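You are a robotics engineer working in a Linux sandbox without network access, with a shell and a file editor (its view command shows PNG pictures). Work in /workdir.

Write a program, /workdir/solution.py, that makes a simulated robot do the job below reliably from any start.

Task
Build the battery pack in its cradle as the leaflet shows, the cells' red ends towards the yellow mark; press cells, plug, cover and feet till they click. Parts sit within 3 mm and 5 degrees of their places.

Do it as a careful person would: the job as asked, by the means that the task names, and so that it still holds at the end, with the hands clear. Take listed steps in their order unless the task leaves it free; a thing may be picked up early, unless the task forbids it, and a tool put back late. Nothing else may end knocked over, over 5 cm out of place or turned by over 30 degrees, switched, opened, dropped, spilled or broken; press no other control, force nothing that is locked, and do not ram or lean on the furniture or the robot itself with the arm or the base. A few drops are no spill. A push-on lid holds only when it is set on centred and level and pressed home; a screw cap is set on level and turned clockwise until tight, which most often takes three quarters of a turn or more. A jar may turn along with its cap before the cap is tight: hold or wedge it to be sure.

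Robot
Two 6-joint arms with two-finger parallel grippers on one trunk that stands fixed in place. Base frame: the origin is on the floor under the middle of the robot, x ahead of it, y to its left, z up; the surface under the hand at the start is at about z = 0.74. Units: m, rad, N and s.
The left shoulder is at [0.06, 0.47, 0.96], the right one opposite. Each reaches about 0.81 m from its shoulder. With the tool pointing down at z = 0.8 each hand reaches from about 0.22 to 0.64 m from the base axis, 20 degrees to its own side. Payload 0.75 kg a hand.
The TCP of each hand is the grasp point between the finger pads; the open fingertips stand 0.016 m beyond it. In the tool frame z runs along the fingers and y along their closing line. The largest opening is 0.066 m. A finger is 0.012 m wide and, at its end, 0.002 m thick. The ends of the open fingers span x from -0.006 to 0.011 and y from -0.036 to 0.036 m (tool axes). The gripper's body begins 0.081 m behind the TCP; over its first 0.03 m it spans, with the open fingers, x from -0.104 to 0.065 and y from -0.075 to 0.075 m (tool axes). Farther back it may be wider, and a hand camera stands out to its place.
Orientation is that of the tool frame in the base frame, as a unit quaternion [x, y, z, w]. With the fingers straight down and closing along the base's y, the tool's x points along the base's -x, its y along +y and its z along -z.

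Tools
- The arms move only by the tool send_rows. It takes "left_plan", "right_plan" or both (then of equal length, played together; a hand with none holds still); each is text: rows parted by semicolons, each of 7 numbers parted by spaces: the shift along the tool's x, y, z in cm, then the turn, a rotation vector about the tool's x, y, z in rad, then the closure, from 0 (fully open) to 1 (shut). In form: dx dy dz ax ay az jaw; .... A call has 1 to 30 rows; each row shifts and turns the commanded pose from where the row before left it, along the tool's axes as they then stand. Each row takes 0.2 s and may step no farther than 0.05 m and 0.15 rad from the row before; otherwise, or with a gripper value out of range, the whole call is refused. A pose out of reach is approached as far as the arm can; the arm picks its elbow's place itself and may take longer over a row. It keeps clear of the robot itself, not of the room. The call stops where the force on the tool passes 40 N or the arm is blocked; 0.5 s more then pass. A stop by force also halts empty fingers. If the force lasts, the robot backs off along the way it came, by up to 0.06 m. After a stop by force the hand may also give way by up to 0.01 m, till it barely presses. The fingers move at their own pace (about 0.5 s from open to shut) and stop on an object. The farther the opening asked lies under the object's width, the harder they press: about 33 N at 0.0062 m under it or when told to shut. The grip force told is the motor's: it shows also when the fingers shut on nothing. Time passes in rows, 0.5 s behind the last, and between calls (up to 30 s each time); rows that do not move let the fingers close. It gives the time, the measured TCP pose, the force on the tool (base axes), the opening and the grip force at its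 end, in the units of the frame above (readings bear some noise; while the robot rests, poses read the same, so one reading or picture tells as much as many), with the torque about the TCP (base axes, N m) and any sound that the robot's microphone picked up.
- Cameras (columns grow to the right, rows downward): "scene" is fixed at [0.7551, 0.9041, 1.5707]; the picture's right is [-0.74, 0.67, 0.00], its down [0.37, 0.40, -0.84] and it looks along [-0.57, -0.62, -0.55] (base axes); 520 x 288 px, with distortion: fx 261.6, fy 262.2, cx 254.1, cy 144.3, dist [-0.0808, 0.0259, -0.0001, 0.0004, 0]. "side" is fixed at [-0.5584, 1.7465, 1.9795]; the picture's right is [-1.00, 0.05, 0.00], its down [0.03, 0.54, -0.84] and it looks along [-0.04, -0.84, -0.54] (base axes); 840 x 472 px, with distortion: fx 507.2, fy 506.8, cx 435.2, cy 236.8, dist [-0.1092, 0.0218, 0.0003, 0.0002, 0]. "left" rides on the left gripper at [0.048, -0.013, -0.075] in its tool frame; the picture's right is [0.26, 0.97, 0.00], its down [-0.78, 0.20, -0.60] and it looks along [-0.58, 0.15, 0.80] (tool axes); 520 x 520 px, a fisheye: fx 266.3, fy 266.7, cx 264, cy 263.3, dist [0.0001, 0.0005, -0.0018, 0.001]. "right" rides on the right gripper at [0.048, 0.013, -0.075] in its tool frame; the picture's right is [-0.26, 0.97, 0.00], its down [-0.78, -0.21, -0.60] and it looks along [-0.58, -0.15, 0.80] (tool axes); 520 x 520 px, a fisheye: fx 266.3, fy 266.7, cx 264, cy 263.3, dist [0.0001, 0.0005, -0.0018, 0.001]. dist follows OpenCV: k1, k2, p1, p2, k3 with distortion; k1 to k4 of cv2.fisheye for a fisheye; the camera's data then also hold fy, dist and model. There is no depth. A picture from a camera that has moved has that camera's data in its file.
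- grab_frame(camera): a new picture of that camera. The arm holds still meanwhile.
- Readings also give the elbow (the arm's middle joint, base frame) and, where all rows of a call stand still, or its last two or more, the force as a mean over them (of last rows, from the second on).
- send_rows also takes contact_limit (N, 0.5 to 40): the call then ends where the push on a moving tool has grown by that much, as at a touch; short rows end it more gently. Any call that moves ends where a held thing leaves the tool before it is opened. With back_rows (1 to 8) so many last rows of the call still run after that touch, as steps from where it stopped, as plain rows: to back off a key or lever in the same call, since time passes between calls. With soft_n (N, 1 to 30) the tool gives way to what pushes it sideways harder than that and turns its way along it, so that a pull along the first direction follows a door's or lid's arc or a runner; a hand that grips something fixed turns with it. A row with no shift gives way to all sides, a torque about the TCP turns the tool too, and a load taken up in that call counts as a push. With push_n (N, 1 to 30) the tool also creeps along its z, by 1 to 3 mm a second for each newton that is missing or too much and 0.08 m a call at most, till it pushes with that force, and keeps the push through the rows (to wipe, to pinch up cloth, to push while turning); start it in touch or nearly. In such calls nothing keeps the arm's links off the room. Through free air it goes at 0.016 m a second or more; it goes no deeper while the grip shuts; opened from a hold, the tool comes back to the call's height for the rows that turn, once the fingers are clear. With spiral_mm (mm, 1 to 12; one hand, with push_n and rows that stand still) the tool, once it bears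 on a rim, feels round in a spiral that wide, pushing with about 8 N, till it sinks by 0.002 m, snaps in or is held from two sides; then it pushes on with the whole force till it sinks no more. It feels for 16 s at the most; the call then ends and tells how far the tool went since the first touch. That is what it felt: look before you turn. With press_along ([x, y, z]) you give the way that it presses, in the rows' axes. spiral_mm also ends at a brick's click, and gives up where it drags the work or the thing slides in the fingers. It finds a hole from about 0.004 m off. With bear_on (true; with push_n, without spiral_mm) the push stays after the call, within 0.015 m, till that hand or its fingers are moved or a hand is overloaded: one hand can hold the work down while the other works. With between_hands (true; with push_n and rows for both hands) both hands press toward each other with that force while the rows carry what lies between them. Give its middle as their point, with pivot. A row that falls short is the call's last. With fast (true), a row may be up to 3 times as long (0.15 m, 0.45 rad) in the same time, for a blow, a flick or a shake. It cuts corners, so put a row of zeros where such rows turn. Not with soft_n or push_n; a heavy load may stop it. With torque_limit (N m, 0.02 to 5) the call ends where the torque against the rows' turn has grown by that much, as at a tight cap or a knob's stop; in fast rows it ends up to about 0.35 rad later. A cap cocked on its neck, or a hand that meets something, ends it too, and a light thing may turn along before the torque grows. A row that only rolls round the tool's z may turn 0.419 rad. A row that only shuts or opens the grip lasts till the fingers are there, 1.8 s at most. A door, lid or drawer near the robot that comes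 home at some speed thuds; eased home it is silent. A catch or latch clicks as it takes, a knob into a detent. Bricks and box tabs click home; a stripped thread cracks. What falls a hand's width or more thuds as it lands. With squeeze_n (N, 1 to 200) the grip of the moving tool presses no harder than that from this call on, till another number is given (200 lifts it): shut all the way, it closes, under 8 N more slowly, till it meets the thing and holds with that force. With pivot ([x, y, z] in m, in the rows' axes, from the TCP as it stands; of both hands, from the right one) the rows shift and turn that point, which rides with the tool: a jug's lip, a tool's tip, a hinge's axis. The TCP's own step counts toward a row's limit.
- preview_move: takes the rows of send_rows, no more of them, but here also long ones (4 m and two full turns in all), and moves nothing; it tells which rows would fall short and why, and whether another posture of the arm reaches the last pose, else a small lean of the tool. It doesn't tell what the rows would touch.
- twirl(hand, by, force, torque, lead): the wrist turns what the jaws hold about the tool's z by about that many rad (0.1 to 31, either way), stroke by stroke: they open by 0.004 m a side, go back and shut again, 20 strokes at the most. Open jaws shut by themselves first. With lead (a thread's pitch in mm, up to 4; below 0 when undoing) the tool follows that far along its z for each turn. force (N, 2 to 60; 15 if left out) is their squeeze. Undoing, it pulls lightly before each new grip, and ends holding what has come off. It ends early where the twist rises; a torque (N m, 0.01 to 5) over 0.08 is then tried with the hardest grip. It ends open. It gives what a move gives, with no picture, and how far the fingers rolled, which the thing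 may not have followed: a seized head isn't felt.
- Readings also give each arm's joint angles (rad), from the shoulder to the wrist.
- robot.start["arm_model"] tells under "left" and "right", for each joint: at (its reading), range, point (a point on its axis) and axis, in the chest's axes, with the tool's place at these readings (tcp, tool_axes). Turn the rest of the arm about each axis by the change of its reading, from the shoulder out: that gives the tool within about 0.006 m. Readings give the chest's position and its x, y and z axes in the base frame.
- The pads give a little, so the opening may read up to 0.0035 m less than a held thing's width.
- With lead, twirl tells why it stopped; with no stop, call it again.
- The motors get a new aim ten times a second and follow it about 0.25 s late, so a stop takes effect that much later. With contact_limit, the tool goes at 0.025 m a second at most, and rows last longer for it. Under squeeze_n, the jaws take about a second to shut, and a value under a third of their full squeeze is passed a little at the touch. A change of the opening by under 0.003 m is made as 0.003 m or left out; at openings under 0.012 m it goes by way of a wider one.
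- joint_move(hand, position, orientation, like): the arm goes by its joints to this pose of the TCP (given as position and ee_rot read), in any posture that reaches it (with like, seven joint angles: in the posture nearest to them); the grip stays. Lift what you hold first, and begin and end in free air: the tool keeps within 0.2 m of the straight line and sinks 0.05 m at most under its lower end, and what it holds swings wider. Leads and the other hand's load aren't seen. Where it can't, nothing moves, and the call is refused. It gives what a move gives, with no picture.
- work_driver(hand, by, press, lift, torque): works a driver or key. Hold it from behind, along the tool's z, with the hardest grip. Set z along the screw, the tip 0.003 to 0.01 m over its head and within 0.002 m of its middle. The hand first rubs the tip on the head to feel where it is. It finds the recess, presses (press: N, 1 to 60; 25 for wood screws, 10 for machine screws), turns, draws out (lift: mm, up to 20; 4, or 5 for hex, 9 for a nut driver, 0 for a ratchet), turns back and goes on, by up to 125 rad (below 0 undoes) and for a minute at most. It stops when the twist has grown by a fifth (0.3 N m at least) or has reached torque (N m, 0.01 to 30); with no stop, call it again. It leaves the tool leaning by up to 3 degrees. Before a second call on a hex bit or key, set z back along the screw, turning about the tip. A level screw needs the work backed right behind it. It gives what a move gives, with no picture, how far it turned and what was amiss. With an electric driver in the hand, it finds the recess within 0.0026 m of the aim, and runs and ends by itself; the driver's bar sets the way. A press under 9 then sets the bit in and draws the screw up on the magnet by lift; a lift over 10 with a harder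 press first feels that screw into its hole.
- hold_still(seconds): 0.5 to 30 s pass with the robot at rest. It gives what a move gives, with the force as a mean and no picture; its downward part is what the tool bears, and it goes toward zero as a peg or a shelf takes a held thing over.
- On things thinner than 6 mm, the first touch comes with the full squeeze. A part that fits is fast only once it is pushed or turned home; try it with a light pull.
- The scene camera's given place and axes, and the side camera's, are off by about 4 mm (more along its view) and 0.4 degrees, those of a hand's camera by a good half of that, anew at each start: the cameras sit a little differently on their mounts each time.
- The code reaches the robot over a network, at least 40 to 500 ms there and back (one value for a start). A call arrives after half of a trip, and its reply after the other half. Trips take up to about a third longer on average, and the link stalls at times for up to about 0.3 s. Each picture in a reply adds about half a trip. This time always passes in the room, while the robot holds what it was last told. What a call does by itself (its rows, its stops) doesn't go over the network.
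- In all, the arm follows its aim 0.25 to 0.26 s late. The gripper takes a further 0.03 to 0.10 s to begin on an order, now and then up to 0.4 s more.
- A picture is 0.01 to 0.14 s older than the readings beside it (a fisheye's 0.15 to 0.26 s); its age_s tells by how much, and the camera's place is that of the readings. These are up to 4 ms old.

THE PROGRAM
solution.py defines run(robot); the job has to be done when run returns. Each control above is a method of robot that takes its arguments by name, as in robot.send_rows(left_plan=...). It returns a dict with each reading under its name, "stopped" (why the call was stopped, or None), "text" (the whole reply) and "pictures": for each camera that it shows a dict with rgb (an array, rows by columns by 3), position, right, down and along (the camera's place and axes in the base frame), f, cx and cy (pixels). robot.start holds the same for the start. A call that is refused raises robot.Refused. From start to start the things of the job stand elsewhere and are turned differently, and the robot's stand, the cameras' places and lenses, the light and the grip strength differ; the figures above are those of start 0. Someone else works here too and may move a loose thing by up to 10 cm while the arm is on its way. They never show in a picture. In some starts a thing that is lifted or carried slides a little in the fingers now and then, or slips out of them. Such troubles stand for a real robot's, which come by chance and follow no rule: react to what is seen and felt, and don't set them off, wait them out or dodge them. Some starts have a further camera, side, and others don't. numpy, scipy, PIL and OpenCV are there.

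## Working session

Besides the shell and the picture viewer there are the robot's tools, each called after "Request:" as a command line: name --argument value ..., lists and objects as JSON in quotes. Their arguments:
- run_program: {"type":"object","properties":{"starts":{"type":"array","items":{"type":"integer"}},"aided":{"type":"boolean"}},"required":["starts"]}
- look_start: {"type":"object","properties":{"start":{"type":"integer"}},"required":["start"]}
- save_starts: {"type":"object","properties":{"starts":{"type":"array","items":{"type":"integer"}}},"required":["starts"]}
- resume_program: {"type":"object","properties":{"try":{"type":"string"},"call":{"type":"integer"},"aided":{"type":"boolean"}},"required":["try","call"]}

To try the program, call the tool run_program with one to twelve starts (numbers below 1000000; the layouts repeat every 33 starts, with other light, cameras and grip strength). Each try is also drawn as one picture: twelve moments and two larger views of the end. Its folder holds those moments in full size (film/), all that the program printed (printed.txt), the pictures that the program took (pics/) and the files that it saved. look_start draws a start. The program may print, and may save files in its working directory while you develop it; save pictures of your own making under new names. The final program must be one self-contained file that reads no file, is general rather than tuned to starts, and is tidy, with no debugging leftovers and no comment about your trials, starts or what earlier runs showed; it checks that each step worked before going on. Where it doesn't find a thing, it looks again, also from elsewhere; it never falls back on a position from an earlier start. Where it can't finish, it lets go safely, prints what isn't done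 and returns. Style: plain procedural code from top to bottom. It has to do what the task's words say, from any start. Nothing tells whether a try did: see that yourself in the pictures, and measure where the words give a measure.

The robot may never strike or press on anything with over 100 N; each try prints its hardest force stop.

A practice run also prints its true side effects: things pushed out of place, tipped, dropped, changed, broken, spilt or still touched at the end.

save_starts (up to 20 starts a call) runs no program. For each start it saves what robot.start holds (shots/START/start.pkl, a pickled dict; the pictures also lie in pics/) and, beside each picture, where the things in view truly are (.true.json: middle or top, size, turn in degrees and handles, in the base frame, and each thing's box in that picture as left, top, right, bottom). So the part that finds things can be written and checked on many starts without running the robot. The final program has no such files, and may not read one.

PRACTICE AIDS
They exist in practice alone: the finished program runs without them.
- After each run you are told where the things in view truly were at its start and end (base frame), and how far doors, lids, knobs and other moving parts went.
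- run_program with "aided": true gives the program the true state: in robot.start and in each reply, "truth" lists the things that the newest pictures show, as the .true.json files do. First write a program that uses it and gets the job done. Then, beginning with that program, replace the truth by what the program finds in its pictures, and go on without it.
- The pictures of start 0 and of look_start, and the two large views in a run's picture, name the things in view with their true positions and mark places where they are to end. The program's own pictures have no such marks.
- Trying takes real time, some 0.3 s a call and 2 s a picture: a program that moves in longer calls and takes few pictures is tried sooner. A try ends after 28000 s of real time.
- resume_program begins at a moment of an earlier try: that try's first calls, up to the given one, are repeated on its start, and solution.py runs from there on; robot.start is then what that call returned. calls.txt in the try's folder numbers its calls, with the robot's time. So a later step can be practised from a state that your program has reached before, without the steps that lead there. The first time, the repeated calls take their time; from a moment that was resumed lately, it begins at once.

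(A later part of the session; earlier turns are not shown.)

```bash
cd /workdir && cat src/b_see.py src/c_shapes.py
```

```text
# ---------------------------------------------------------------- pictures

MOUNT = {hand: pose(orthonormal([[0.2563 * s, -0.7757, -0.5766], [0.9666, 0.2057 * s, 0.1529 * s], [0, -0.5966, 0.8026]]),
                    (0.0475, -0.0125 * s, -0.0746)) for hand, s in SIDE.items()}
# Corners of a hull around one open finger, in the tool frame (mm).
FINGER_HULL = MM * np.array([[9, 32.5, 16.8], [0, 32.2, 15.4], [-22, 35, -60], [-22, 38, -80], [12.5, 64, -22],
                             [13, 95, -42], [16, 95, -62], [18, 38, -80]])


def pixels(lens, points):
    """Fisheye projection of points in the camera frame."""
    r = np.hypot(points[..., 0], points[..., 1]) + 1e-12
    angle = np.arctan2(r, points[..., 2])
    k, t = lens['dist'], angle * angle
    scale = angle * (1 + t * (k[0] + t * (k[1] + t * (k[2] + t * k[3])))) / r
    return np.stack([lens['cx'] + lens['f'] * scale * points[..., 0],
                     lens['cy'] + lens['fy'] * scale * points[..., 1]], -1)


def sample(image, at):
    flat = at.reshape(-1, 2).astype(np.float32)
    count = len(flat)
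    flat = np.vstack([flat, np.zeros((1024 - count % 1024, 2), np.float32)]).reshape(-1, 1024, 2)
    values = cv2.remap(image, flat, None, cv2.INTER_LINEAR)
    return values.reshape(flat.shape[0] * 1024, -1)[:count].reshape(at.shape[:-1] + image.shape[2:])


def mount(hand):
    """The camera's pose in the tool frame."""
    return MOUNT[hand] @ twist(S['mount'][hand])


def eye(picture):
    """The camera's true pose when it took the picture."""
    return true_pose(picture['hand'], picture['tool']) @ mount(picture['hand'])


def free_view(picture):
    """Mask of the pixels that show neither the gripper nor the black rim."""
    height, width = picture['rgb'].shape[:2]
    v, u = np.mgrid[:height, :width]
    u, v = (u - picture['cx']) / picture['f'], (v - picture['cy']) / picture['fy']
    rays = np.dstack([u, v, np.hypot(u, v) / np.tan(np.hypot(u, v) + 1e-9)]) @ mount(picture['hand'])[:3, :3].T
    free = ((np.hypot(u, v) < 1.1) & (unit(rays)[..., 2] > 0.02)).astype(np.uint8)
    mix = np.linspace(0, 1, 12)[:, None, None, None]
    for side in (1, -1):
        hull = (FINGER_HULL - [0, (WIDEST - picture['opening']) / 2, 0]) * [1, side, 1]
        points = apply(inv(mount(picture['hand'])), (hull[:, None] * mix + hull[None] * (1 - mix)).reshape(-1, 3))
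        flat = cv2.convexHull((points[:, :2] / np.maximum(points[:, 2:], 0.002)).astype(np.float32))[:, 0]
        rim = unit(np.c_[flat, np.ones(len(flat))])
        rim = (rim[:, None] * (1 - mix[:, 0, 0]) + np.roll(rim, -1, 0)[:, None] * mix[:, 0, 0]).reshape(-1, 3)
        cv2.fillPoly(free, [np.int32(np.round(pixels(picture, rim)))], 0)
    return cv2.erode(free, np.ones((5, 5), np.uint8), borderValue=0).astype(np.float32)


def prepare(hand, raw, width):
    picture = {key: raw[key] for key in ('rgb', 'f', 'fy', 'cx', 'cy', 'dist')}
    camera = pose(orthonormal(np.stack([raw['right'], raw['down'], raw['along']], 1)), raw['position'])
    picture.update(hand=hand, tool=camera @ inv(MOUNT[hand]), opening=width)
    picture['smooth'] = cv2.GaussianBlur(raw['rgb'].astype(np.float32), (0, 0), 0.7)
    picture['free'] = free_view(picture)
    return picture


def look(hand):
    return prepare(hand, S['robot'].grab_frame(camera=hand)['pictures'][hand], opening(hand))


def bench_grey(picture):
    """The colour that the bare bench has, or would have, at each pixel."""
    camera = eye(picture)
    places = plane(np.clip(camera[:2, 3], (0.42, -0.45), (0.5, 0.15)), (0.2, 0.3), TABLE, 6 * MM)
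    at = pixels(picture, apply(inv(camera), places.reshape(-1, 3)))
    at = at[sample(picture['free'], at) > 0.99]
    colour = np.log(sample(picture['smooth'], at) + 4)
    level = colour.mean(1)
    tint = colour - level[:, None]
    grey = (np.abs(tint).max(1) < 0.2) & (level > np.log(55))
    if grey.sum() < 50:
        return np.full(3, 140.0)
    terms = lambda u, v: np.stack([1 + 0 * u, u, v, u * u, u * v, v * v], -1)
    A = terms(*(at / 260 - 1).T)
    field, own_tint = np.r_[np.percentile(level[grey], 40), np.zeros(5)], np.median(tint[grey], 0)
    for tolerance in (0.2, 0.15, 0.12, 0.1):
        bare = (np.abs(level - A @ field) < tolerance) & (np.abs(tint - own_tint).max(1) < tolerance / 3)
        if bare.sum() > 20:
            field = np.linalg.solve(A[bare].T @ A[bare] + np.diag([0, 3, 3, 8, 8, 8]), A[bare].T @ level[bare])
            own_tint = np.median(tint[bare], 0)
    v, u = np.mgrid[:picture['rgb'].shape[0], :picture['rgb'].shape[1]] / 260 - 1
    return np.exp((terms(u, v) @ field)[..., None] + own_tint)


def layers(picture):
    """For each colour that matters, how surely each pixel has it; level is the log of its brightness."""
    if 'layers' not in picture:
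        r, g, b = np.moveaxis(np.log((picture['smooth'] + 4) / bench_grey(picture)), -1, 0).astype(np.float32)
        level = (r + g + b) / 3
        ramp = lambda value, low, high: np.clip((value - low) / (high - low), 0, 1)
        tint = np.maximum(np.abs(r - g), np.abs(b - g))
        picture['layers'] = {
            'green': ramp(np.minimum(g - r, g - b + 0.1), 0.15, 0.35) * ramp(g, -1.5, -1.1),
            'red': ramp(r - g, 0.45, 0.7) * ramp(r, -1.0, -0.7),
            'yellow': ramp(g - b, 0.35, 0.55) * ramp(r - g, -0.08, 0) * ramp(r - g, 0.55, 0.4) * ramp(r, -0.6, -0.4),
            'blue': ramp(np.minimum(b - r, b - g + 0.2), 0.25, 0.45) * ramp(b, -0.9, -0.6),
            'dark': ramp(level, -0.55, -0.8) * ramp(tint, 0.45, 0.3),
            'cream': ramp(r, 0.06, 0.2) * ramp(r - g, 0.3, 0.2),
            'gold': ramp(g - b, 0.06, 0.25) * ramp(r, -0.25, 0) * ramp(r - g, 0.4, 0.3) * ramp(r - g, -0.08, -0.02),
            'plain': ramp(tint, 0.13, 0.08) * ramp(level, 0.2, 0.13) * ramp(level, -0.55, -0.4),
            'floor': ramp(r - b, 0.25, 0.4) * ramp(r - g, 0.12, 0.2) * ramp(r - g, 0.8, 0.65),
            'strange': np.maximum.reduce([ramp(tint, 0.12, 0.2), ramp(level, 0.18, 0.25), ramp(level, -0.9, -1.2)]),
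            'level': np.clip(level, -0.5, 0.2)}
    return picture['layers']


def plane(middle, half, z, step):
    """A grid of points at height z, with columns along x."""
    x, y = np.meshgrid(*(np.arange(c - h, c + h + 1e-9, step) for c, h in zip(middle, half)))
    return np.dstack([x, y, z + 0 * x]).astype(np.float32)


def evidence(pictures, places, names, taken=()):
    """The named layers at the places, the nearest views counting most, and where anything was seen.

    What the things taken cover in a picture is left out."""
    total, sums = 1e-9, dict.fromkeys(names, 0)
    for picture in pictures:
        points = apply(inv(eye(picture)), places)
        at = pixels(picture, points).astype(np.float32)
        free = cv2.remap(picture['free'] * ~covered(picture, taken), at, None, cv2.INTER_LINEAR) > 0.99
        weight = free / (10 * np.linalg.norm(points, axis=-1)) ** 6
        total = total + weight
        for name in names:
            sums[name] = sums[name] + weight * cv2.remap(layers(picture)[name], at, None, cv2.INTER_LINEAR)
    return {name: (value / total).astype(np.float32) for name, value in sums.items()}, total > 1e-6


# ---------------------------------------------------------------- fitting outlines
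# An outline is an array with one row for each edge point: place, direction of the edge, a direction
# that points out of the thing, and the mix of red, green and blue that is higher inside than outside.

BRIGHT = np.ones(3) / 3
DARK = -BRIGHT
YELLOW = np.array([0.5, 0.5, -1])
GREEN = np.array([-0.6, 1, -0.4])
RED = np.array([1, -0.6, -0.4])
BLUE = np.array([-0.8, -0.2, 1])


def edge(a, b, outward, colour, step=3.0, margin=1.0):
    """Edge points from a to b, both in mm."""
    a, b = np.array(a, float), np.array(b, float)
    length = np.linalg.norm(b - a)
    t = np.linspace(margin / length, 1 - margin / length, max(2, int(length / step)))[:, None]
    return np.hstack([(a + (b - a) * t) * MM, np.tile(np.r_[(b - a) / length, outward, colour], (len(t), 1))])


def rectangle(x0, x1, y0, y1, z, colour, step=3.0, margin=1.0):
    return np.vstack([edge((x0, y0, z), (x1, y0, z), (0, -1, 0), colour, step, margin),
                      edge((x0, y1, z), (x1, y1, z), (0, 1, 0), colour, step, margin),
                      edge((x0, y0, z), (x0, y1, z), (-1, 0, 0), colour, step, margin),
                      edge((x1, y0, z), (x1, y1, z), (1, 0, 0), colour, step, margin)])


def box_outline(low, high, viewer, colour, step=3.0, inner=False):
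    """The silhouette of a box (mm) as seen from viewer (m); with inner, its other visible edges too."""
    corners = np.array([low, high], float)
    facing = np.array([viewer / MM < corners[0], viewer / MM > corners[1]])
    edges = []
    for along, i, j in ((0, 1, 2), (1, 0, 2), (2, 0, 1)):
        for si, sj in ((0, 0), (0, 1), (1, 0), (1, 1)):
            if facing[si, i] != facing[sj, j] or inner and facing[si, i]:
                ends, outward = corners.copy(), np.zeros(3)
                ends[:, i], ends[:, j] = corners[si, i], corners[sj, j]
                outward[[i, j]] = 2 * si - 1, 2 * sj - 1
                edges.append(edge(ends[0], ends[1], outward, colour, step, 0.6))
    return np.vstack(edges) if edges else np.zeros((0, 12))


def hidden(points, viewer, boxes):
    """Which points lie behind one of the boxes, each given as (pose, low corner, high corner)."""
    behind = np.zeros(len(points), bool)
    for frame, low, high in boxes:
        origin = apply(inv(frame), viewer)
        rays = apply(inv(frame), points) - origin + 1e-12
        near, far = np.sort([(np.array(low) - origin) / rays, (np.array(high) - origin) / rays], 0)
        behind |= near.max(1) < np.minimum(far.min(1), 0.995)
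    return behind


def find_edges(picture, M, outline, radius):
    """For each outline point the best edge within radius pixels: place, normal, strength, in view."""
    P = outline[:, :3]
    at = pixels(picture, apply(M, P))
    along = unit(pixels(picture, apply(M, P + outline[:, 3:6] * 1e-4)) - at)
    normal = along[:, ::-1] * [1, -1]
    normal *= np.sign(((pixels(picture, apply(M, P + outline[:, 6:9] * 1e-4)) - at) * normal).sum(1))[:, None]
    steps = np.arange(-radius - 1, radius + 1.01, 0.5)
    comb = (at[:, None, None] + steps[:, None, None] * normal[:, None, None]
            + np.array([-1.3, 0, 1.3])[:, None] * along[:, None, None])
    profile = (sample(picture['smooth'], comb).mean(2) * outline[:, None, 9:]).sum(2)
    free = sample(picture['free'], comb[:, :, 1]) > 0.99
    slope = (profile[:, :-2] - profile[:, 2:]) * (free[:, :-2] & free[:, 2:])
    peaks = slope[:, 1:-1] * ((slope[:, 1:-1] >= slope[:, :-2]) & (slope[:, 1:-1] >= slope[:, 2:]))
    best = (peaks * (1 - 0.5 * (steps[2:-2] / radius) ** 2)).argmax(1)
    rows = np.arange(len(P))
    a, b, c = (slope[rows, best + i] for i in range(3))
    offset = steps[best + 2] + 0.25 * np.clip((a - c) / (a - 2 * b + c - 1e-6), -1, 1)
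    middle = len(steps) // 2
    return at + offset[:, None] * normal, normal, peaks[rows, best], free[:, middle - 2:middle + 3].all(1)


def fit(pictures, shape, start, spread, boxes=(), radii=(7, 5, 3, 2, 2), least=3.0):
    """Fits shape (viewer -> outline) near the pose start; spread is the prior's deviation in start's axes.

    Gives the pose, the information that the pictures hold on it, the number of edge points
    that agree, and their share of those in view."""
    prior = np.diag(1 / np.square(spread))
    X, info, count, in_view = start, np.zeros((6, 6)), 0, 0
    for radius in radii:
        views = []
        for picture in pictures:
            camera = eye(picture)
            outline = shape(apply(inv(X), camera[:3, 3]))
            outline = outline[~hidden(apply(X, outline[:, :3]), camera[:3, 3], boxes)]
            if len(outline) > 5:
                views.append((picture, inv(camera), outline[:, :3], *find_edges(picture, inv(camera) @ X, outline, radius)))
        for _ in range(3):
            info, pull, count, in_view = np.zeros((6, 6)), np.zeros(6), 0, 0
            for picture, to_camera, P, found, normal, strength, free in views:
                M = to_camera @ X
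                points = apply(M, P)
                at = pixels(picture, points)
                miss = ((at - found) * normal).sum(1)
                slope = np.stack([((pixels(picture, points + d * 1e-5) - at) * normal).sum(1) for d in M[:3, :3].T], 1) / 1e-5
                J = np.hstack([slope, np.cross(P, slope)])
                trust = free * np.clip(strength / least - 1, 0, 1)
                weight = trust / (1 + (miss / (0.3 * radius)) ** 2) ** 2 / (0.45 * radius) ** 2
                info, pull = info + J.T @ (J * weight[:, None]), pull + J.T @ (weight * miss)
                count, in_view = count + int(((trust > 0) & (np.abs(miss) < 1)).sum()), in_view + free.sum()
            X = X @ twist(-np.linalg.solve(info + prior, pull + prior @ untwist(inv(start) @ X)))
    return {'pose': X, 'info': info, 'count': count, 'share': count / max(in_view, 1)}


def scan(picture, shape, start, reach, turn, boxes=()):
    """The pose on the plane of start, within reach and turn of it, where the outline meets most edges."""
    camera = eye(picture)
    outline = shape(apply(inv(start), camera[:3, 3]))
    outline = outline[~hidden(apply(start, outline[:, :3]), camera[:3, 3], boxes)]
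    outline = outline[::max(1, len(outline) // 70)]
    if len(outline) < 6:
        return start
    blurred = cv2.GaussianBlur(picture['smooth'], (0, 0), 1.5)
    slopes = [cv2.Sobel(blurred, -1, dx, 1 - dx) / 8 * picture['free'][..., None] for dx in (1, 0)]
    step = max(3.0 * np.linalg.norm(camera[:3, 3] - start[:3, 3]) / picture['f'], reach / 14)
    grid = np.arange(-int(reach / step), int(reach / step) + 1) * step
    shifts = np.stack(np.meshgrid(grid, grid, [0]), -1).reshape(-1, 3)
    turns = int(turn * np.abs(outline[:, :2]).max() / step / 1.5) + 1
    best = (-1, start)
    for angle in np.linspace(-turn, turn, 2 * turns + 1):
        X = start @ pose(rz(angle))
        M = inv(camera) @ X
        points = apply(M, outline[:, :3])
        at = pixels(picture, points)
        normal = unit(pixels(picture, apply(M, outline[:, :3] + outline[:, 3:6] * 1e-4)) - at)[:, ::-1] * [1, -1]
        normal *= np.sign(((pixels(picture, apply(M, outline[:, :3] + outline[:, 6:9] * 1e-4)) - at) * normal).sum(1))[:, None]
        moved = pixels(picture, (points + (shifts @ M[:3, :3].T)[:, None]).astype(np.float32))
        drop = -sum((sample(slopes[i], moved) * (outline[:, 9:] * normal[:, i:i + 1])).sum(2) for i in (0, 1))
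        score = np.sqrt(np.clip(drop, 0, 12)).sum(1)
        if score.max() > best[0]:
            best = (score.max(), X @ shift(*shifts[score.argmax()]))
    return best[1]


# ---------------------------------------------------------------- the things' shapes (mm)
# Each thing has x along its length and z up, from the middle of its underside. The shell's x points to its
# tongue, the cradle's to its mark. Cell and plug are taken from their centres: a cell's x points to its
# red end, the plug's to its comb.

# The silhouettes of the open fingers in the tool frame: ends of each edge and the way out of it.
FINGER_EDGES = [((7.5, 32.8, 16.7), (0.6, 32.4, 15.2), (0, 0, 1)), ((7.5, -33.3, 16.7), (0.6, -32.6, 15.3), (0, 0, 1)),
                ((-1.05, 32.25, 12.01), (-16.46, 36.15, -41.5), (-1, -1, 0)),
                ((-1.45, -32.28, 12.11), (-17.68, -35.61, -41.22), (-1, 1, 0)),
                ((8.62, 34.4, 14.78), (11.53, 62.45, -21.17), (1, 1, 0.5)),
                ((8.44, -34.94, 14.76), (12.53, -63.35, -20.83), (1, -1, 0.5))]
CRADLE_TOP = TABLE + 6 * MM
CRADLE_EDGES = np.vstack([rectangle(-137, 137, -39.9, 39.9, 0, BRIGHT, 4, 5),
                          edge((135.6, -22, 0), (135.6, 22, 0), (1, 0, 0), YELLOW),
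                          *(edge((128, 21.8 * s, 0), (135.6, 21.8 * s, 0), (0, s, 0), YELLOW, 2) for s in (1, -1))])
TONGUE_EDGES = np.vstack([edge((126.7, -27, 3.7), (126.7, 27, 3.7), (1, 0, 0), YELLOW, 2),
                          *(edge((111, 27.1 * s, 3.7), (126.7, 27.1 * s, 3.7), (0, s, 0), YELLOW, 2) for s in (1, -1))])
DIVIDERS = [(np.eye(4), MM * np.array([x - 1.5, y, 0]), MM * np.array([x + 1.5, y + 19, 17.5])) for x in (-105, -35, 35, 105) for y in (-24, 5)]


def cradle_shape(viewer):
    return CRADLE_EDGES


def holder_shape(viewer):
    return rectangle(-121.8, 121.8, -45.9, 45.9, 3, BLUE, 5, 4)


def shell_shape(viewer):
    """The silhouette, the tongue and the metal contacts that face the viewer."""
    body = box_outline((-110, -28.9, 0), (110, 28.9, 7), viewer, DARK)
    edges = [body[body[:, 0] < 0.1095], TONGUE_EDGES]
    for x, facing in [(bay + 33.1 * end, -end) for bay in (-70, 0, 70) for end in (1, -1)]:
        if (viewer[0] - x * MM) * facing > 0.3 * viewer[2]:
            edges += [rectangle(7.4, 15, y - 3.65, y + 3.65, x, BRIGHT, 1.7)[:, [2, 1, 0, 5, 4, 3, 8, 7, 6, 9, 10, 11]] for y in (14.5, -14.5)]
    edges = np.vstack(edges)
    return edges[~hidden(edges[:, :3], viewer, DIVIDERS)]


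def cover_shape(viewer):
    return box_outline((-110, -29, 0), (110, 29, 16.2), viewer, DARK)


def board_shape(viewer):
    return box_outline((-61.6, -0.9, 0.5), (61.6, 0.9, 18), viewer, GREEN, 2)


def plug_shape(viewer):
    return box_outline((-8, -19.9, -9.9), (8, 19.9, 9.9), viewer, BRIGHT, 1.5)


def foot_shape(viewer):
    """The top, which is lighter than the sides and than the shade around them."""
    return rectangle(-11.6, 11.6, -6.7, 6.7, 12, BRIGHT, 1.2)


def held_foot_shape(colour):
    return lambda viewer: box_outline((-11.8, -6.9, 0), (11.8, 6.9, 12), viewer, colour, 1.2)


def arc(x, first, last, outward, colour):
    angle = np.linspace(first, last, 11)[1:-1]
    c, s, none = np.cos(angle), np.sin(angle), 0 * angle
    return np.c_[np.c_[none + x, 8.9 * c, 8.9 * s] * MM, none, -s, c, none + outward, none, none, np.tile(colour, (9, 1))]


def cell_shape(viewer):
    middle = np.arctan2(viewer[2], viewer[1])
    half = np.arccos(min(8.9 * MM / np.hypot(viewer[1], viewer[2]), 0.9))
    near, far = (middle - 0.85 * half, middle + 0.85 * half), (middle + half, middle + 2 * np.pi - half)
    edges = [arc(21.7, *near, -1, (RED - GREEN) / 2), arc(31.4, *(far if viewer[0] > 0.032 else near), 1, RED),
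             arc(-32.2, *(far if viewer[0] < -0.032 else near), -1, GREEN)]
    for angle in (middle - half, middle + half):
        out = np.array([0, np.cos(angle), np.sin(angle)])
        edges += [edge(out * 8.9 + [a, 0, 0], out * 8.9 + [b, 0, 0], out, colour, 2)
                  for a, b, colour in ((-32, 20, GREEN), (23, 30, RED))]
    return np.vstack(edges)


SHAPES = {'cradle': cradle_shape, 'holder': holder_shape, 'shell': shell_shape, 'cover': cover_shape,
          'board': board_shape, 'plug': plug_shape, 'foot': foot_shape, 'cell': cell_shape}


def mirrored(*boxes):
    """The boxes (x0, x1, y0, y1, z0, z1) and their images on the other sides of both middle lines."""
    return [(*sorted([sx * b[0], sx * b[1]]), *sorted([sy * b[2], sy * b[3]]), *b[4:])
            for b in boxes for sx in (1, -1) for sy in (1, -1)]


# What each thing takes up; the first box is its bulk, which hides what lies behind it.
SOLIDS = {
    'cradle': [(-137, 137, -40, 40, -6, 0)] + mirrored((96, 114, 30, 37, 0, 8), (119, 126, 0, 18, 0, 8)),
    'holder': [(-122, 122, -46, 46, 0, 4)] + mirrored((0, 108, 21, 28, 0, 10), (47, 56, 34, 44, 0, 10)),
    'shell': [(-110, 128, -29, 29, 0, 3)] + mirrored(
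        (0, 110, 25, 29, 0, 9), (33, 37, 5, 24, 0, 18), (103, 107, 5, 24, 0, 18), (53, 66, 0, 5, 0, 14),
        *((x - 4, x + 4, y - 1, y + 1, 0, 13) for x in (24, 46, 94) for y in (4, 24.5))),
    'cover': [(-110, 110, -29, 29, 0, 16)] + mirrored((63.5, 92.5, 0, 9.5, 0, 21)),
    'board': [(-62, 62, -1, 1, 0, 18)],
    'plug': [(-8, 8, -20, 20, -10, 10)],
    'foot': [(-12, 12, -7, 7, 0, 12)],
    'cell': [(-32, 32, -6.8, 6.8, -6.8, 6.8)] + [(x, x + 22, -w, w, -h, h) for x in (-33, -11, 11) for w, h in ((9, 3.5), (3.5, 9))],
}


def corners(box):
    return MM * np.array([[x, y, z] for x in box[:2] for y in box[2:4] for z in box[4:]])


def bulk(thing, grow=0.0):
    box = np.reshape(SOLIDS[thing['kind']][0], (3, 2)) * MM
    return thing['pose'], box[:, 0] - grow, box[:, 1] + grow


def others(*but):
    """The bulks of all known things but those given."""
    return [bulk(thing, MM) for thing in S['things'] if not any(thing is one for one in but)
            and thing['kind'] not in ('holder', 'shell')]


def covered(picture, things, grow=2.5):
    """Mask of the pixels that the things, grown by some mm, take up."""
    mask = np.zeros(picture['rgb'].shape[:2], np.uint8)
    to_camera = inv(eye(picture))
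    for thing in things:
        box = np.add(SOLIDS[thing['kind']][0], np.array([-1, 1] * 3) * (grow + 1.5 * (thing['kind'] == 'cell')))
        box[5] += 5 * (thing['kind'] == 'shell')
        cuts = np.linspace(box[0], box[1], int((box[1] - box[0]) / 40) + 2)
        for piece in zip(cuts, cuts[1:]):
            at = pixels(picture, apply(to_camera @ thing['pose'], corners([*piece, *box[2:]])))
            cv2.fillConvexPoly(mask, cv2.convexHull(np.int32(np.round(at))), 1)
    return mask > 0
```

```bash
cd /workdir && cat src/d_calib.py src/e_find.py
```

```text
# ---------------------------------------------------------------- calibration

def fit_mount(picture):
    """Measures how the camera sits on the hand from the open fingers' silhouettes."""
    hand = picture['hand']
    mirror = np.array([1, -SIDE[hand], 1])
    outline = np.vstack([edge(a * mirror, b * mirror, out * mirror, DARK, 2, 0.5) for a, b, out in FINGER_EDGES])
    whole = dict(picture, free=np.ones_like(picture['free']))
    camera = eye(picture)
    result = fit([whole], lambda viewer: outline, camera @ inv(mount(hand)), [0.003] * 3 + [0.004] * 3,
                 radii=(14, 9, 5, 3, 2, 2))
    if result['share'] > 0.5:
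        S['sightings'].append((hand, None, inv(camera) @ result['pose'], loosened(result['info'], 0.2 * MM, 0.1 * DEG)))


def loosened(info, length, angle):
    """The information that is left if a random shift and turn of that size come on top."""
    return info @ np.linalg.inv(np.eye(6) + np.diag([length ** 2] * 3 + [angle ** 2] * 3) @ info)


def carried_over(X, origin):
    """Turns a twist about origin, in base axes, into one of the pose X in its own axes."""
    R = X[:3, :3].T
    return np.block([[R, R @ np.cross(X[:3, 3] - origin, np.eye(3))], [np.zeros((3, 3)), R]])


def calibrate():
    """Joint offsets, camera mounts and the cradle's pose that best explain all sightings."""
    spread = np.r_[[1 * DEG, 0.7 * DEG, 0.7 * DEG, 2.5 * DEG, 2.5 * DEG, 2.5 * DEG, *[2.2 * MM] * 3, *[0.25 * DEG] * 3] * 2,
                   1, 1, 1 * MM, 1]
    for _ in range(4):
        X = S['cradle']
        now = np.r_[S['offsets']['left'], S['mount']['left'], S['offsets']['right'], S['mount']['right'],
                    0, 0, X[2, 3] - CRADLE_TOP, 0]
        H, g = np.diag(spread ** -2.0), now / spread ** 2
        for hand, q, seen, info in S['sightings']:
            first = 12 * HANDS.index(hand)
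            J = np.zeros((6, 28))
            frame, arm = (np.eye(4), None) if q is None else forward(hand, q + S['offsets'][hand])
            thing = np.eye(4) if q is None else X
            camera = frame @ mount(hand)
            J[:, first + 6:first + 12] = -carried_over(thing, camera[:3, 3]) @ np.kron(np.eye(2), camera[:3, :3])
            if q is not None:
                J[:, first:first + 6] = -carried_over(X, frame[:3, 3]) @ arm
                J[:, 24:] = np.eye(6)[:, [0, 1, 2, 5]]
            miss = untwist(inv(camera @ seen) @ thing)
            weight = info / (1 + miss @ info @ miss / 25)
            H, g = H + J.T @ weight @ J, g + J.T @ weight @ miss
        step = -np.linalg.solve(H, g)
        for first, hand in zip((0, 12), HANDS):
            S['offsets'][hand] = S['offsets'][hand] + step[first:first + 6]
            S['mount'][hand] = S['mount'][hand] + step[first + 6:first + 12]
        S['cradle'] = X @ lying(*step[24:])


def note_cradle(picture, result):
    """Keeps a good fit of the cradle for the calibration."""
    if result['count'] < 50 or result['share'] < 0.55:
        return False
    S['sightings'].append((picture['hand'], joints(picture['hand'], picture['tool']), inv(eye(picture)) @ result['pose'],
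                           loosened(result['info'], 0.3 * MM, 0.08 * DEG)))
    return True


def blobs(mask, places, least, most):
    """The points (x, y) of each patch of the mask whose area in mm2 lies between least and most."""
    cell = (np.linalg.norm(places[0, 1] - places[0, 0]) / MM) ** 2
    count, labels, stats, _ = cv2.connectedComponentsWithStats(mask.astype(np.uint8))
    return [places[labels == i][:, :2] for i in range(1, count) if least < stats[i, 4] * cell < most]


def extent(points):
    """Middle, length, width and direction of the smallest rectangle around the points."""
    middle, (length, width), angle = cv2.minAreaRect((points / MM).astype(np.float32))
    if length < width:
        length, width, angle = width, length, angle + 90
    return np.array(middle) * MM, length * MM, width * MM, angle * DEG


def search_cradle(picture):
    """Looks for the cradle anywhere in the picture, beginning at each yellow patch."""
    camera = eye(picture)
    places = plane(camera[:2, 3] + 0.1 * camera[:2, 2], (0.35, 0.35), CRADLE_TOP, 1.5 * MM)
    masks, seen = evidence([picture], places, ('yellow', 'level'))
    best = {'count': 0, 'share': 0}
    for patch in blobs(masks['yellow'] > 0.5, places, 120, 900):
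        middle, length, width, angle = extent(patch)
        if not 0.03 < length < 0.06 or width > 0.018:
            continue
        for yaw in (angle + np.pi / 2, angle - np.pi / 2):
            X = lying(*middle, CRADLE_TOP, yaw) @ shift(-0.131)
            plate = np.abs(apply(inv(X), places)[..., :2]) < (0.12, 0.025)
            if np.median(np.r_[masks['level'][plate.all(-1) & seen], 0]) < 0.04:
                continue
            from_mark = lambda viewer: CRADLE_EDGES - np.r_[0.131, np.zeros(11)]
            for height in (-0.012, 0, 0.012):
                start = scan(picture, from_mark, X @ shift(0.131, 0, height), 0.004, 12 * DEG) @ shift(-0.131)
                result = fit([picture], cradle_shape, start, [0.02, 0.02, 0.015, 4 * DEG, 4 * DEG, 10 * DEG], radii=(9, 7, 5, 3, 2, 2))
                best = max(best, result, key=lambda r: r['count'] * r['share'])
    return best if best['count'] > 90 and best['share'] > 0.6 else {'count': 0, 'share': 0}


def track_cradle(picture, doubt, boxes=()):
    """Fits the cradle near where the calibration expects it; doubt is how far off that may be."""
    start = S['cradle'] if doubt < 0.003 else scan(picture, cradle_shape, S['cradle'], 2 * doubt, 6 * doubt, boxes)
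    return note_cradle(picture, fit([picture], cradle_shape, start, [doubt] * 3 + [4 * doubt] * 3, boxes))


def view_pose(hand, point, distance, yaw, least_tilt=0):
    """A pose from which the camera sees the point past the fingertips, leaning no more than needed."""
    outward = unit(np.r_[point[:2] - shoulder(hand)[:2], 0])
    for tilt in np.arange(least_tilt, 60, 4) * DEG:
        R = rot(np.cross(outward, [0, 0, 1]) * tilt) @ rz(yaw) @ DOWN
        M = pose(R, point - R @ (MOUNT[hand][:3, 3] + distance * unit(np.array([-0.2, 0.05 * SIDE[hand], 1]))))
        if in_reach(hand, M, 0.585):
            return M
    return None


def rest_pose(hand):
    return pose(DOWN, (0.27, 0.44 * SIDE[hand], 0.98))


def overview():
    """Eight pictures that cover the bench."""
    pictures = []
    for x, left_y, right_y in ((0.36, 0.24, -0.17), (0.36, 0.02, -0.42), (0.58, 0.02, -0.40), (0.58, 0.22, -0.17)):
        move_both({hand: [view_pose(hand, np.array([x, y, TABLE]), 0.32, -0.26 * SIDE[hand])]
                   for hand, y in zip(HANDS, (left_y, right_y))})
        pictures += [look(hand) for hand in HANDS]
    return pictures


def find_cradle(pictures):
    """Calibrates both arms on the cradle; tells whether each hand's camera has found it."""
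    for picture in pictures[:6]:
        fit_mount(picture)
    calibrate()
    found = sorted(((search_cradle(picture), picture) for picture in pictures), key=lambda pair: -pair[0]['count'])
    result, first = found[0]
    if not result['count']:
        return False
    S['cradle'] = lying(*result['pose'][:2, 3], CRADLE_TOP, yaw_of(result['pose']))
    for hand in (first['hand'], OTHER[first['hand']]):
        result, first = next(pair for pair in found if pair[1]['hand'] == hand)
        for along in (0.08, 0.12, 0.0):
            if not result['count']:
                move(OTHER[hand], rest_pose(OTHER[hand]))
                move(hand, view_pose(hand, apply(S['cradle'], [along, 0, 0]), 0.28, -0.26 * SIDE[hand]))
                first = look(hand)
                result = search_cradle(first)
        if not note_cradle(first, result):
            return False
        calibrate()
        for picture in pictures:
            if picture['hand'] == hand and picture is not first and track_cradle(picture, 0.006):
                calibrate()
    return True


def refine_calibration():
    """Close views of the cradle with the wrists turned both ways."""
    for hand in HANDS:
        move(OTHER[hand], rest_pose(OTHER[hand]))
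        for yaw, tilt in ((-90, 24), (90, 12)):
            point = apply(S['cradle'], [-0.04 * SIDE[hand], 0, 0])
            move(hand, view_pose(hand, point, 0.21, (yaw * SIDE[hand] - 25 * SIDE[hand]) * DEG, tilt))
            picture = look(hand)
            if track_cradle(picture, 0.005):
                calibrate()


# ---------------------------------------------------------------- finding things

# How each kind looks from above: the height of that view, then weighted patches (mm) of the colour layers.
PATTERNS = {
    'holder': (4, [('blue', 1, (-120, 120, -44, 44))]),
    'shell': (5, [('dark', 0.7, (-108, 106, -27, 27)), ('yellow', 0.3, (112, 126, -25, 25)),
                  ('dark', -0.15, (-110, 110, 34, 42)), ('dark', -0.15, (-110, 110, -42, -34))]),
    'cover': (10, [('dark', 1, (-108, 108, -27, 27)), ('dark', -0.2, (-110, 110, 38, 46)), ('dark', -0.2, (-110, 110, -46, -38)),
                   ('dark', -0.15, (118, 126, -27, 27)), ('dark', -0.15, (-126, -118, -27, 27))]),
    'cell': (10, [('green', 0.55, (-30, 19, -6, 6)), ('red', 0.45, (23, 31, -6, 6))]),
    'plug': (15, [('cream', 0.8, (-8, 8, -18, 18)), ('gold', 0.5, (-8, 8, -18, 18)), ('cream', -0.25, (-26, -18, -20, 20)),
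                  ('cream', -0.25, (18, 26, -20, 20)), ('cream', -0.25, (-10, 10, 28, 36)), ('cream', -0.25, (-10, 10, -36, -28))]),
    'foot': (12, [('level', 4, (-10, 10, -5, 5)), ('level', -1.2, (-12, 12, 8, 11)), ('level', -1.2, (-12, 12, -11, -8)),
                  ('level', -0.8, (13, 16, -7, 7)), ('level', -0.8, (-16, -13, -7, 7)), ('plain', 1, (-10, 10, -5, 5)),
                  ('strange', -4, (-35, 35, -30, 30))]),
}
GRID = 2 * MM
BENCH_MIDDLE, BENCH_HALF = (0.5, -0.1), (0.32, 0.6)


def paint(image, places, points, value):
    """Fills the hull of the points in an image that lies on the grid of places."""
    step = places[0, 1, 0] - places[0, 0, 0]
    hull = cv2.convexHull(np.int32(np.round((points[:, :2] - places[0, 0, :2]) / step * 16)))
    cv2.fillConvexPoly(image, hull, value, cv2.LINE_8, 4)


def candidates(pictures, kind, middle, half, taken, count):
    """The best places for a thing of that kind, apart from the things taken: (score, pose) each."""
    height, patches = PATTERNS[kind]
    places = plane(middle, half, TABLE + height * MM, GRID)
    names = sorted({name for name, _, _ in patches})
    maps, seen = evidence(pictures, places, names, taken)
    stack = np.dstack([maps[name] for name in names])
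    size = int(max(np.hypot(max(np.abs(box[:2])), max(np.abs(box[2:]))) for _, _, box in patches) * MM / GRID) + 1
    stack = cv2.copyMakeBorder(stack, size, size, size, size, cv2.BORDER_CONSTANT)
    u, v = np.meshgrid(*[np.arange(-size, size + 1) * GRID / MM] * 2)
    best, angles = np.full(seen.shape, -9.0), np.zeros(seen.shape)
    for angle in np.arange(0, 360 if kind in ('shell', 'cell') else 180, 4 if size > 25 else 7.5) * DEG:
        x, y = u * np.cos(angle) + v * np.sin(angle), v * np.cos(angle) - u * np.sin(angle)
        kernel = np.zeros(u.shape + (len(names),), np.float32)
        for name, weight, (x0, x1, y0, y1) in patches:
            inside = np.clip(np.minimum.reduce([x - x0, x1 - x, y - y0, y1 - y]) * MM / GRID + 0.5, 0, 1)
            kernel[..., names.index(name)] += weight * inside / inside.sum()
        score = cv2.matchTemplate(stack, kernel, cv2.TM_CCORR)
        angles[score > best] = angle
        best = np.maximum(best, score)
    found = []
    for _ in range(count):
        at = np.unravel_index(best.argmax(), best.shape)
        X = lying(*places[at][:2], TABLE, angles[at])
        found.append((best[at], X))
        paint(best, places, apply(X, corners(np.add(SOLIDS[kind][0], [-5, 5] * 3))), -9)
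    return found


def best_views(pictures, point, count):
    """The pictures that show the point from nearest."""
    views = [picture for picture in pictures
             if sample(picture['free'], pixels(picture, apply(inv(eye(picture)), point[None])))[0] > 0.99]
    return sorted(views, key=lambda picture: np.linalg.norm(eye(picture)[:3, 3] - point))[:count]


def upright(X):
    """A cell's pose, rolled so that its y is level."""
    y = unit(np.cross([0, 0, 1], X[:3, 0]))
    return pose(np.stack([X[:3, 0], y, np.cross(X[:3, 0], y)], 1), X[:3, 3])


def refit(pictures, kind, start, across, height, lean, boxes, radii=(7, 5, 3, 2, 2)):
    """Fits a thing that rests near start; the numbers are how far off that may be."""
    up = np.abs(start[2, :3]) > 0.7
    spread = np.r_[np.where(up, height, across), np.where(up, 12 * across, lean)]
    if kind == 'cell':
        spread[3] = 1e-5
    result = fit(pictures, SHAPES[kind], start, spread, boxes, radii, 1.2 if kind == 'foot' else 3.0)
    if kind == 'cell':
        result['pose'] = upright(result['pose'])
    return result


def comb_score(pictures, X):
    """How well the stripes that the pictures show lie where a plug at X has its comb."""
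    score = 0.0
    y = np.linspace(-18.8, 18.8, 48, endpoint=False)
    lines = [(8 * s, z, s, 0) for s in (1, -1) for z in (-7, -5, 0, 3, 6)] + [(x, 10 * s, 0, s) for s in (1, -1) for x in (-6, -3, 4, 6)]
    for picture in pictures:
        viewer = apply(inv(X), eye(picture)[:3, 3])
        for x, z, *normal in lines:
            at = pixels(picture, apply(inv(eye(picture)) @ X, np.c_[0 * y + x, y, 0 * y + z] * MM))
            if unit(viewer - [x * MM, 0, z * MM])[::2] @ normal > 0.3 and sample(picture['free'], at).min() > 0.99:
                blue = sample(picture['smooth'], at)[:, 2]
                stripes = abs(np.mean((blue - blue.mean()) * np.exp(2j * np.pi * y / 4.7))) / (blue.mean() + 10)
                score += (stripes - 0.008) * (1 if x > 3 and z > -2 else -1)
    return score


def plug_pose(pictures, X, boxes):
    """Fits the plug, whose length lies along X's y, and tells from its comb which side is up."""
    options = []
    for turn, height in ((0, 10), (-90, 8)):
        start = lying(*X[:2, 3], X[2, 3] + height * MM, yaw_of(X)) @ pose(ry(turn * DEG))
        result = refit(pictures, 'plug', start, 0.004, 0.0012, 0.03, boxes)
        for flip in (np.eye(3), rx(np.pi), ry(np.pi), rz(np.pi)):
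            turned = result['pose'] @ pose(flip)
            options.append(dict(result, pose=turned, score=comb_score(pictures, turned) + 0.5 * result['share']))
    return max(options, key=lambda option: option['score'])


def board_pose(pictures, holder):
    """Fits the board in the clips along either edge of the holder."""
    results = []
    for side in (1, -1):
        start = holder['pose'] @ shift(0, 0.039 * side, 0.004)
        results.append(refit(best_views(pictures, start[:3, 3], 3), 'board', start, 0.003, 0.001, 0.02, others()))
    return max(results, key=lambda result: result['share'])


def foot_score(pictures, X):
    """Near 1 if X has an even top of about the bench's grey, a little pinker, and dark sides."""
    features = []
    for picture in pictures:
        at = lambda points: pixels(picture, apply(inv(eye(picture)) @ X, points))
        colour = lambda points: np.log(sample(picture['smooth'], at(points)) + 4).reshape(-1, 3)
        top = colour(plane((0, 0), (0.009, 0.0045), 0.012, 1.5 * MM))
        ring = np.array([[0.028 * np.cos(a), 0.025 * np.sin(a), 0] for a in np.linspace(0, 2 * np.pi, 40)])
        bare = sample(layers(picture)['plain'] * picture['free'], at(ring)) > 0.5
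        r, g, b = top.mean(0) - np.median(colour(ring)[bare] if bare.sum() > 3 else top, 0)
        viewer = apply(inv(X), eye(picture)[:3, 3])
        sides = [colour(np.array([side])).mean() - top.mean() for side in MM * np.array([(12, 0, 6), (-12, 0, 6), (0, 7, 6), (0, -7, 6)])
                 if (viewer - side)[:2] @ unit(side[:2]) > 0.25 * viewer[2]]
        features.append([((r + b) / 2 - g - 0.011) / 0.01, (r - b - 0.006) / 0.022, (g + 0.05) / 0.09,
                         max(top.mean(1).std() - 0.025, 0) / 0.015, max(max(sides, default=-0.45) + 0.45, 0) / 0.15])
    return 1 - np.square(np.median(features, 0)).sum() / 10


LEAST_SCORE = {'holder': 0.6, 'shell': 0.75, 'cover': 0.7, 'cell': 0.62, 'plug': 0.6, 'foot': 1.0}
COUNT = {'holder': 1, 'shell': 1, 'cover': 1, 'cell': 6, 'board': 1, 'plug': 1, 'foot': 2}


def known(kind, placed=None):
    return [thing for thing in S['things'] if thing['kind'] == kind and placed in (None, thing['placed'])]


def find(pictures, kind, middle, half):
    """Adds to the known things those of that kind that are missing and show in this part of the bench."""
    missing = COUNT[kind] - len(known(kind))
    if kind == 'board':
        results = [board_pose(pictures, holder) for holder in known('holder')][:missing]
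        S['things'] += [{'kind': kind, 'pose': r['pose'], 'placed': False} for r in results if r['share'] > 0.4]
        return
    flat = ('cradle', 'holder', 'shell', 'cover')
    taken = [thing for thing in S['things'] if thing['kind'] not in flat or kind in ('plug', 'foot') or
             kind != 'cell' and thing['kind'] in flat[2:]]
    results = []
    for score, X in candidates(pictures, kind, middle, half, taken, missing + 2 + 28 * (kind == 'foot')) if missing else ():
        views = best_views(pictures, X[:3, 3], 3)
        if score < LEAST_SCORE[kind] or not views:
            continue
        if kind == 'plug':
            result = plug_pose(views, X, others())
        elif kind == 'cell':
            result = refit(views, kind, X @ shift(z=0.011), 0.004, 0.004, 0.12, others())
        else:
            result = refit(views, kind, X, 0.005, 0.0012, 0.01, others(), (9, 7, 5, 3, 2, 2) if kind in flat else (4, 3, 2, 2))
        if kind == 'foot':
            score = foot_score(best_views(pictures, X[:3, 3], 4), result['pose'])
        if result['share'] > (0.3 if kind == 'foot' else 0.4) and score > 0.5:
            results.append((score + 0.2 * result['share'], result['pose']))
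    results.sort(key=lambda result: -result[0])
    for _, X in results:
        if len(known(kind)) < COUNT[kind] and all(np.linalg.norm((X - one['pose'])[:3, 3]) > 0.012 for one in known(kind)):
            S['things'].append({'kind': kind, 'pose': X, 'placed': False})


# ---------------------------------------------------------------- the room on the bench

MAP = plane((0.55, -0.05), (0.4, 0.7), TABLE, MM)
COARSE = MAP[::10, ::10]
TRUNK = (0.18, 0.91)  # the robot's own trunk reaches to this x, up to this z


def open_view(picture):
    """Mask of the pixels that show bench, floor or a known thing."""
    level = cv2.GaussianBlur(np.log(picture['smooth'].mean(2) + 4), (0, 0), 1.0)
    even = np.hypot(cv2.Sobel(level, -1, 1, 0), cv2.Sobel(level, -1, 0, 1)) < 0.11
    plain = np.uint8((layers(picture)['plain'] > 0.5) & even & (picture['free'] > 0))
    labels = cv2.connectedComponents(cv2.erode(plain, np.ones((3, 3), np.uint8)), connectivity=4)[1].astype(np.float32)
    near = np.round(pixels(picture, apply(inv(eye(picture)), plane((0.42, -0.08), (0.14, 0.45), TABLE, 0.01)))).astype(int)
    near = labels[near[..., 1].clip(0, len(labels) - 1), near[..., 0].clip(0, labels.shape[1] - 1)]
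    names, counts = np.unique(near[near > 0], return_counts=True)
    bench = cv2.dilate(np.uint8(np.isin(labels, names[counts > 8])), np.ones((7, 7), np.uint8))
    floor = cv2.morphologyEx(np.uint8(layers(picture)['floor'] > 0.3), cv2.MORPH_OPEN, np.ones((13, 13), np.uint8))
    return cv2.morphologyEx(bench | floor | covered(picture, S['things'], 10), cv2.MORPH_CLOSE, np.ones((5, 5), np.uint8)) * picture['free']


def map_strangers(pictures):
    """How high things that are not part of the job may stand, and where the bench is bare."""
    levels = np.arange(0, 0.27, 0.015)
    points = COARSE[None] + (levels[:, None] * [0, 0, 1])[:, None, None]
    clear, seen = np.zeros(points.shape[:3], bool), np.zeros(COARSE.shape[:2], bool)
    for picture in pictures:
        at = pixels(picture, apply(inv(eye(picture)), points))
        clear |= sample(open_view(picture), at) > 0.5
        seen |= sample(picture['free'], at[0]) > 0.99
    heights = (np.cumprod(~clear, 0).sum(0) * 0.015 * seen * (COARSE[..., 0] > 0.27)).astype(np.float32)
    count, labels, stats, _ = cv2.connectedComponentsWithStats((heights > 0).astype(np.uint8))
    depth = cv2.distanceTransform(np.uint8((heights > 0) | ~seen), cv2.DIST_L2, 3) * 0.01
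    heights = np.where(stats[labels, 4] > 250, np.minimum(heights, 0.015 + 1.8 * depth), np.minimum(heights, 0.12))  # leaflets lean back
    heights = cv2.dilate(heights, np.ones((3, 3), np.uint8))
    maps, shown = evidence(pictures, COARSE, ['plain'], S['things'])
    bare = seen & (heights == 0) & ((maps['plain'] > 0.5) | ~shown | clear[0] & (COARSE[..., 0] > 0.42))
    full = lambda image: np.repeat(np.repeat(np.pad(image, 1, 'edge'), 10, 0), 10, 1)[15:, 15:][:MAP.shape[0], :MAP.shape[1]]
    S['strangers'], S['bare'] = full(heights), full(bare)


def survey(pictures):
    """Finds all loose things anew."""
    S['things'] = [thing for thing in S['things'] if thing['placed']]
    for kind in COUNT:
        find(pictures, kind, BENCH_MIDDLE, BENCH_HALF)
    map_strangers(pictures)


def height_map(*but):
    """How high everything stands over the bench, but for the things given."""
    heights = np.where(MAP[..., 0] < TRUNK[0] - 0.012, np.float32(TRUNK[1] - TABLE - 0.015), S['strangers'])
    boxes = [apply(thing['pose'], corners(box)) for thing in S['things'] if not any(thing is one for one in but)
             for box in SOLIDS[thing['kind']]]
    own = np.zeros_like(heights)
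    for points in sorted(boxes, key=lambda points: points[:, 2].max()):
        paint(own, MAP, points, points[:, 2].max() - TABLE)
    return np.maximum(heights, own)
```

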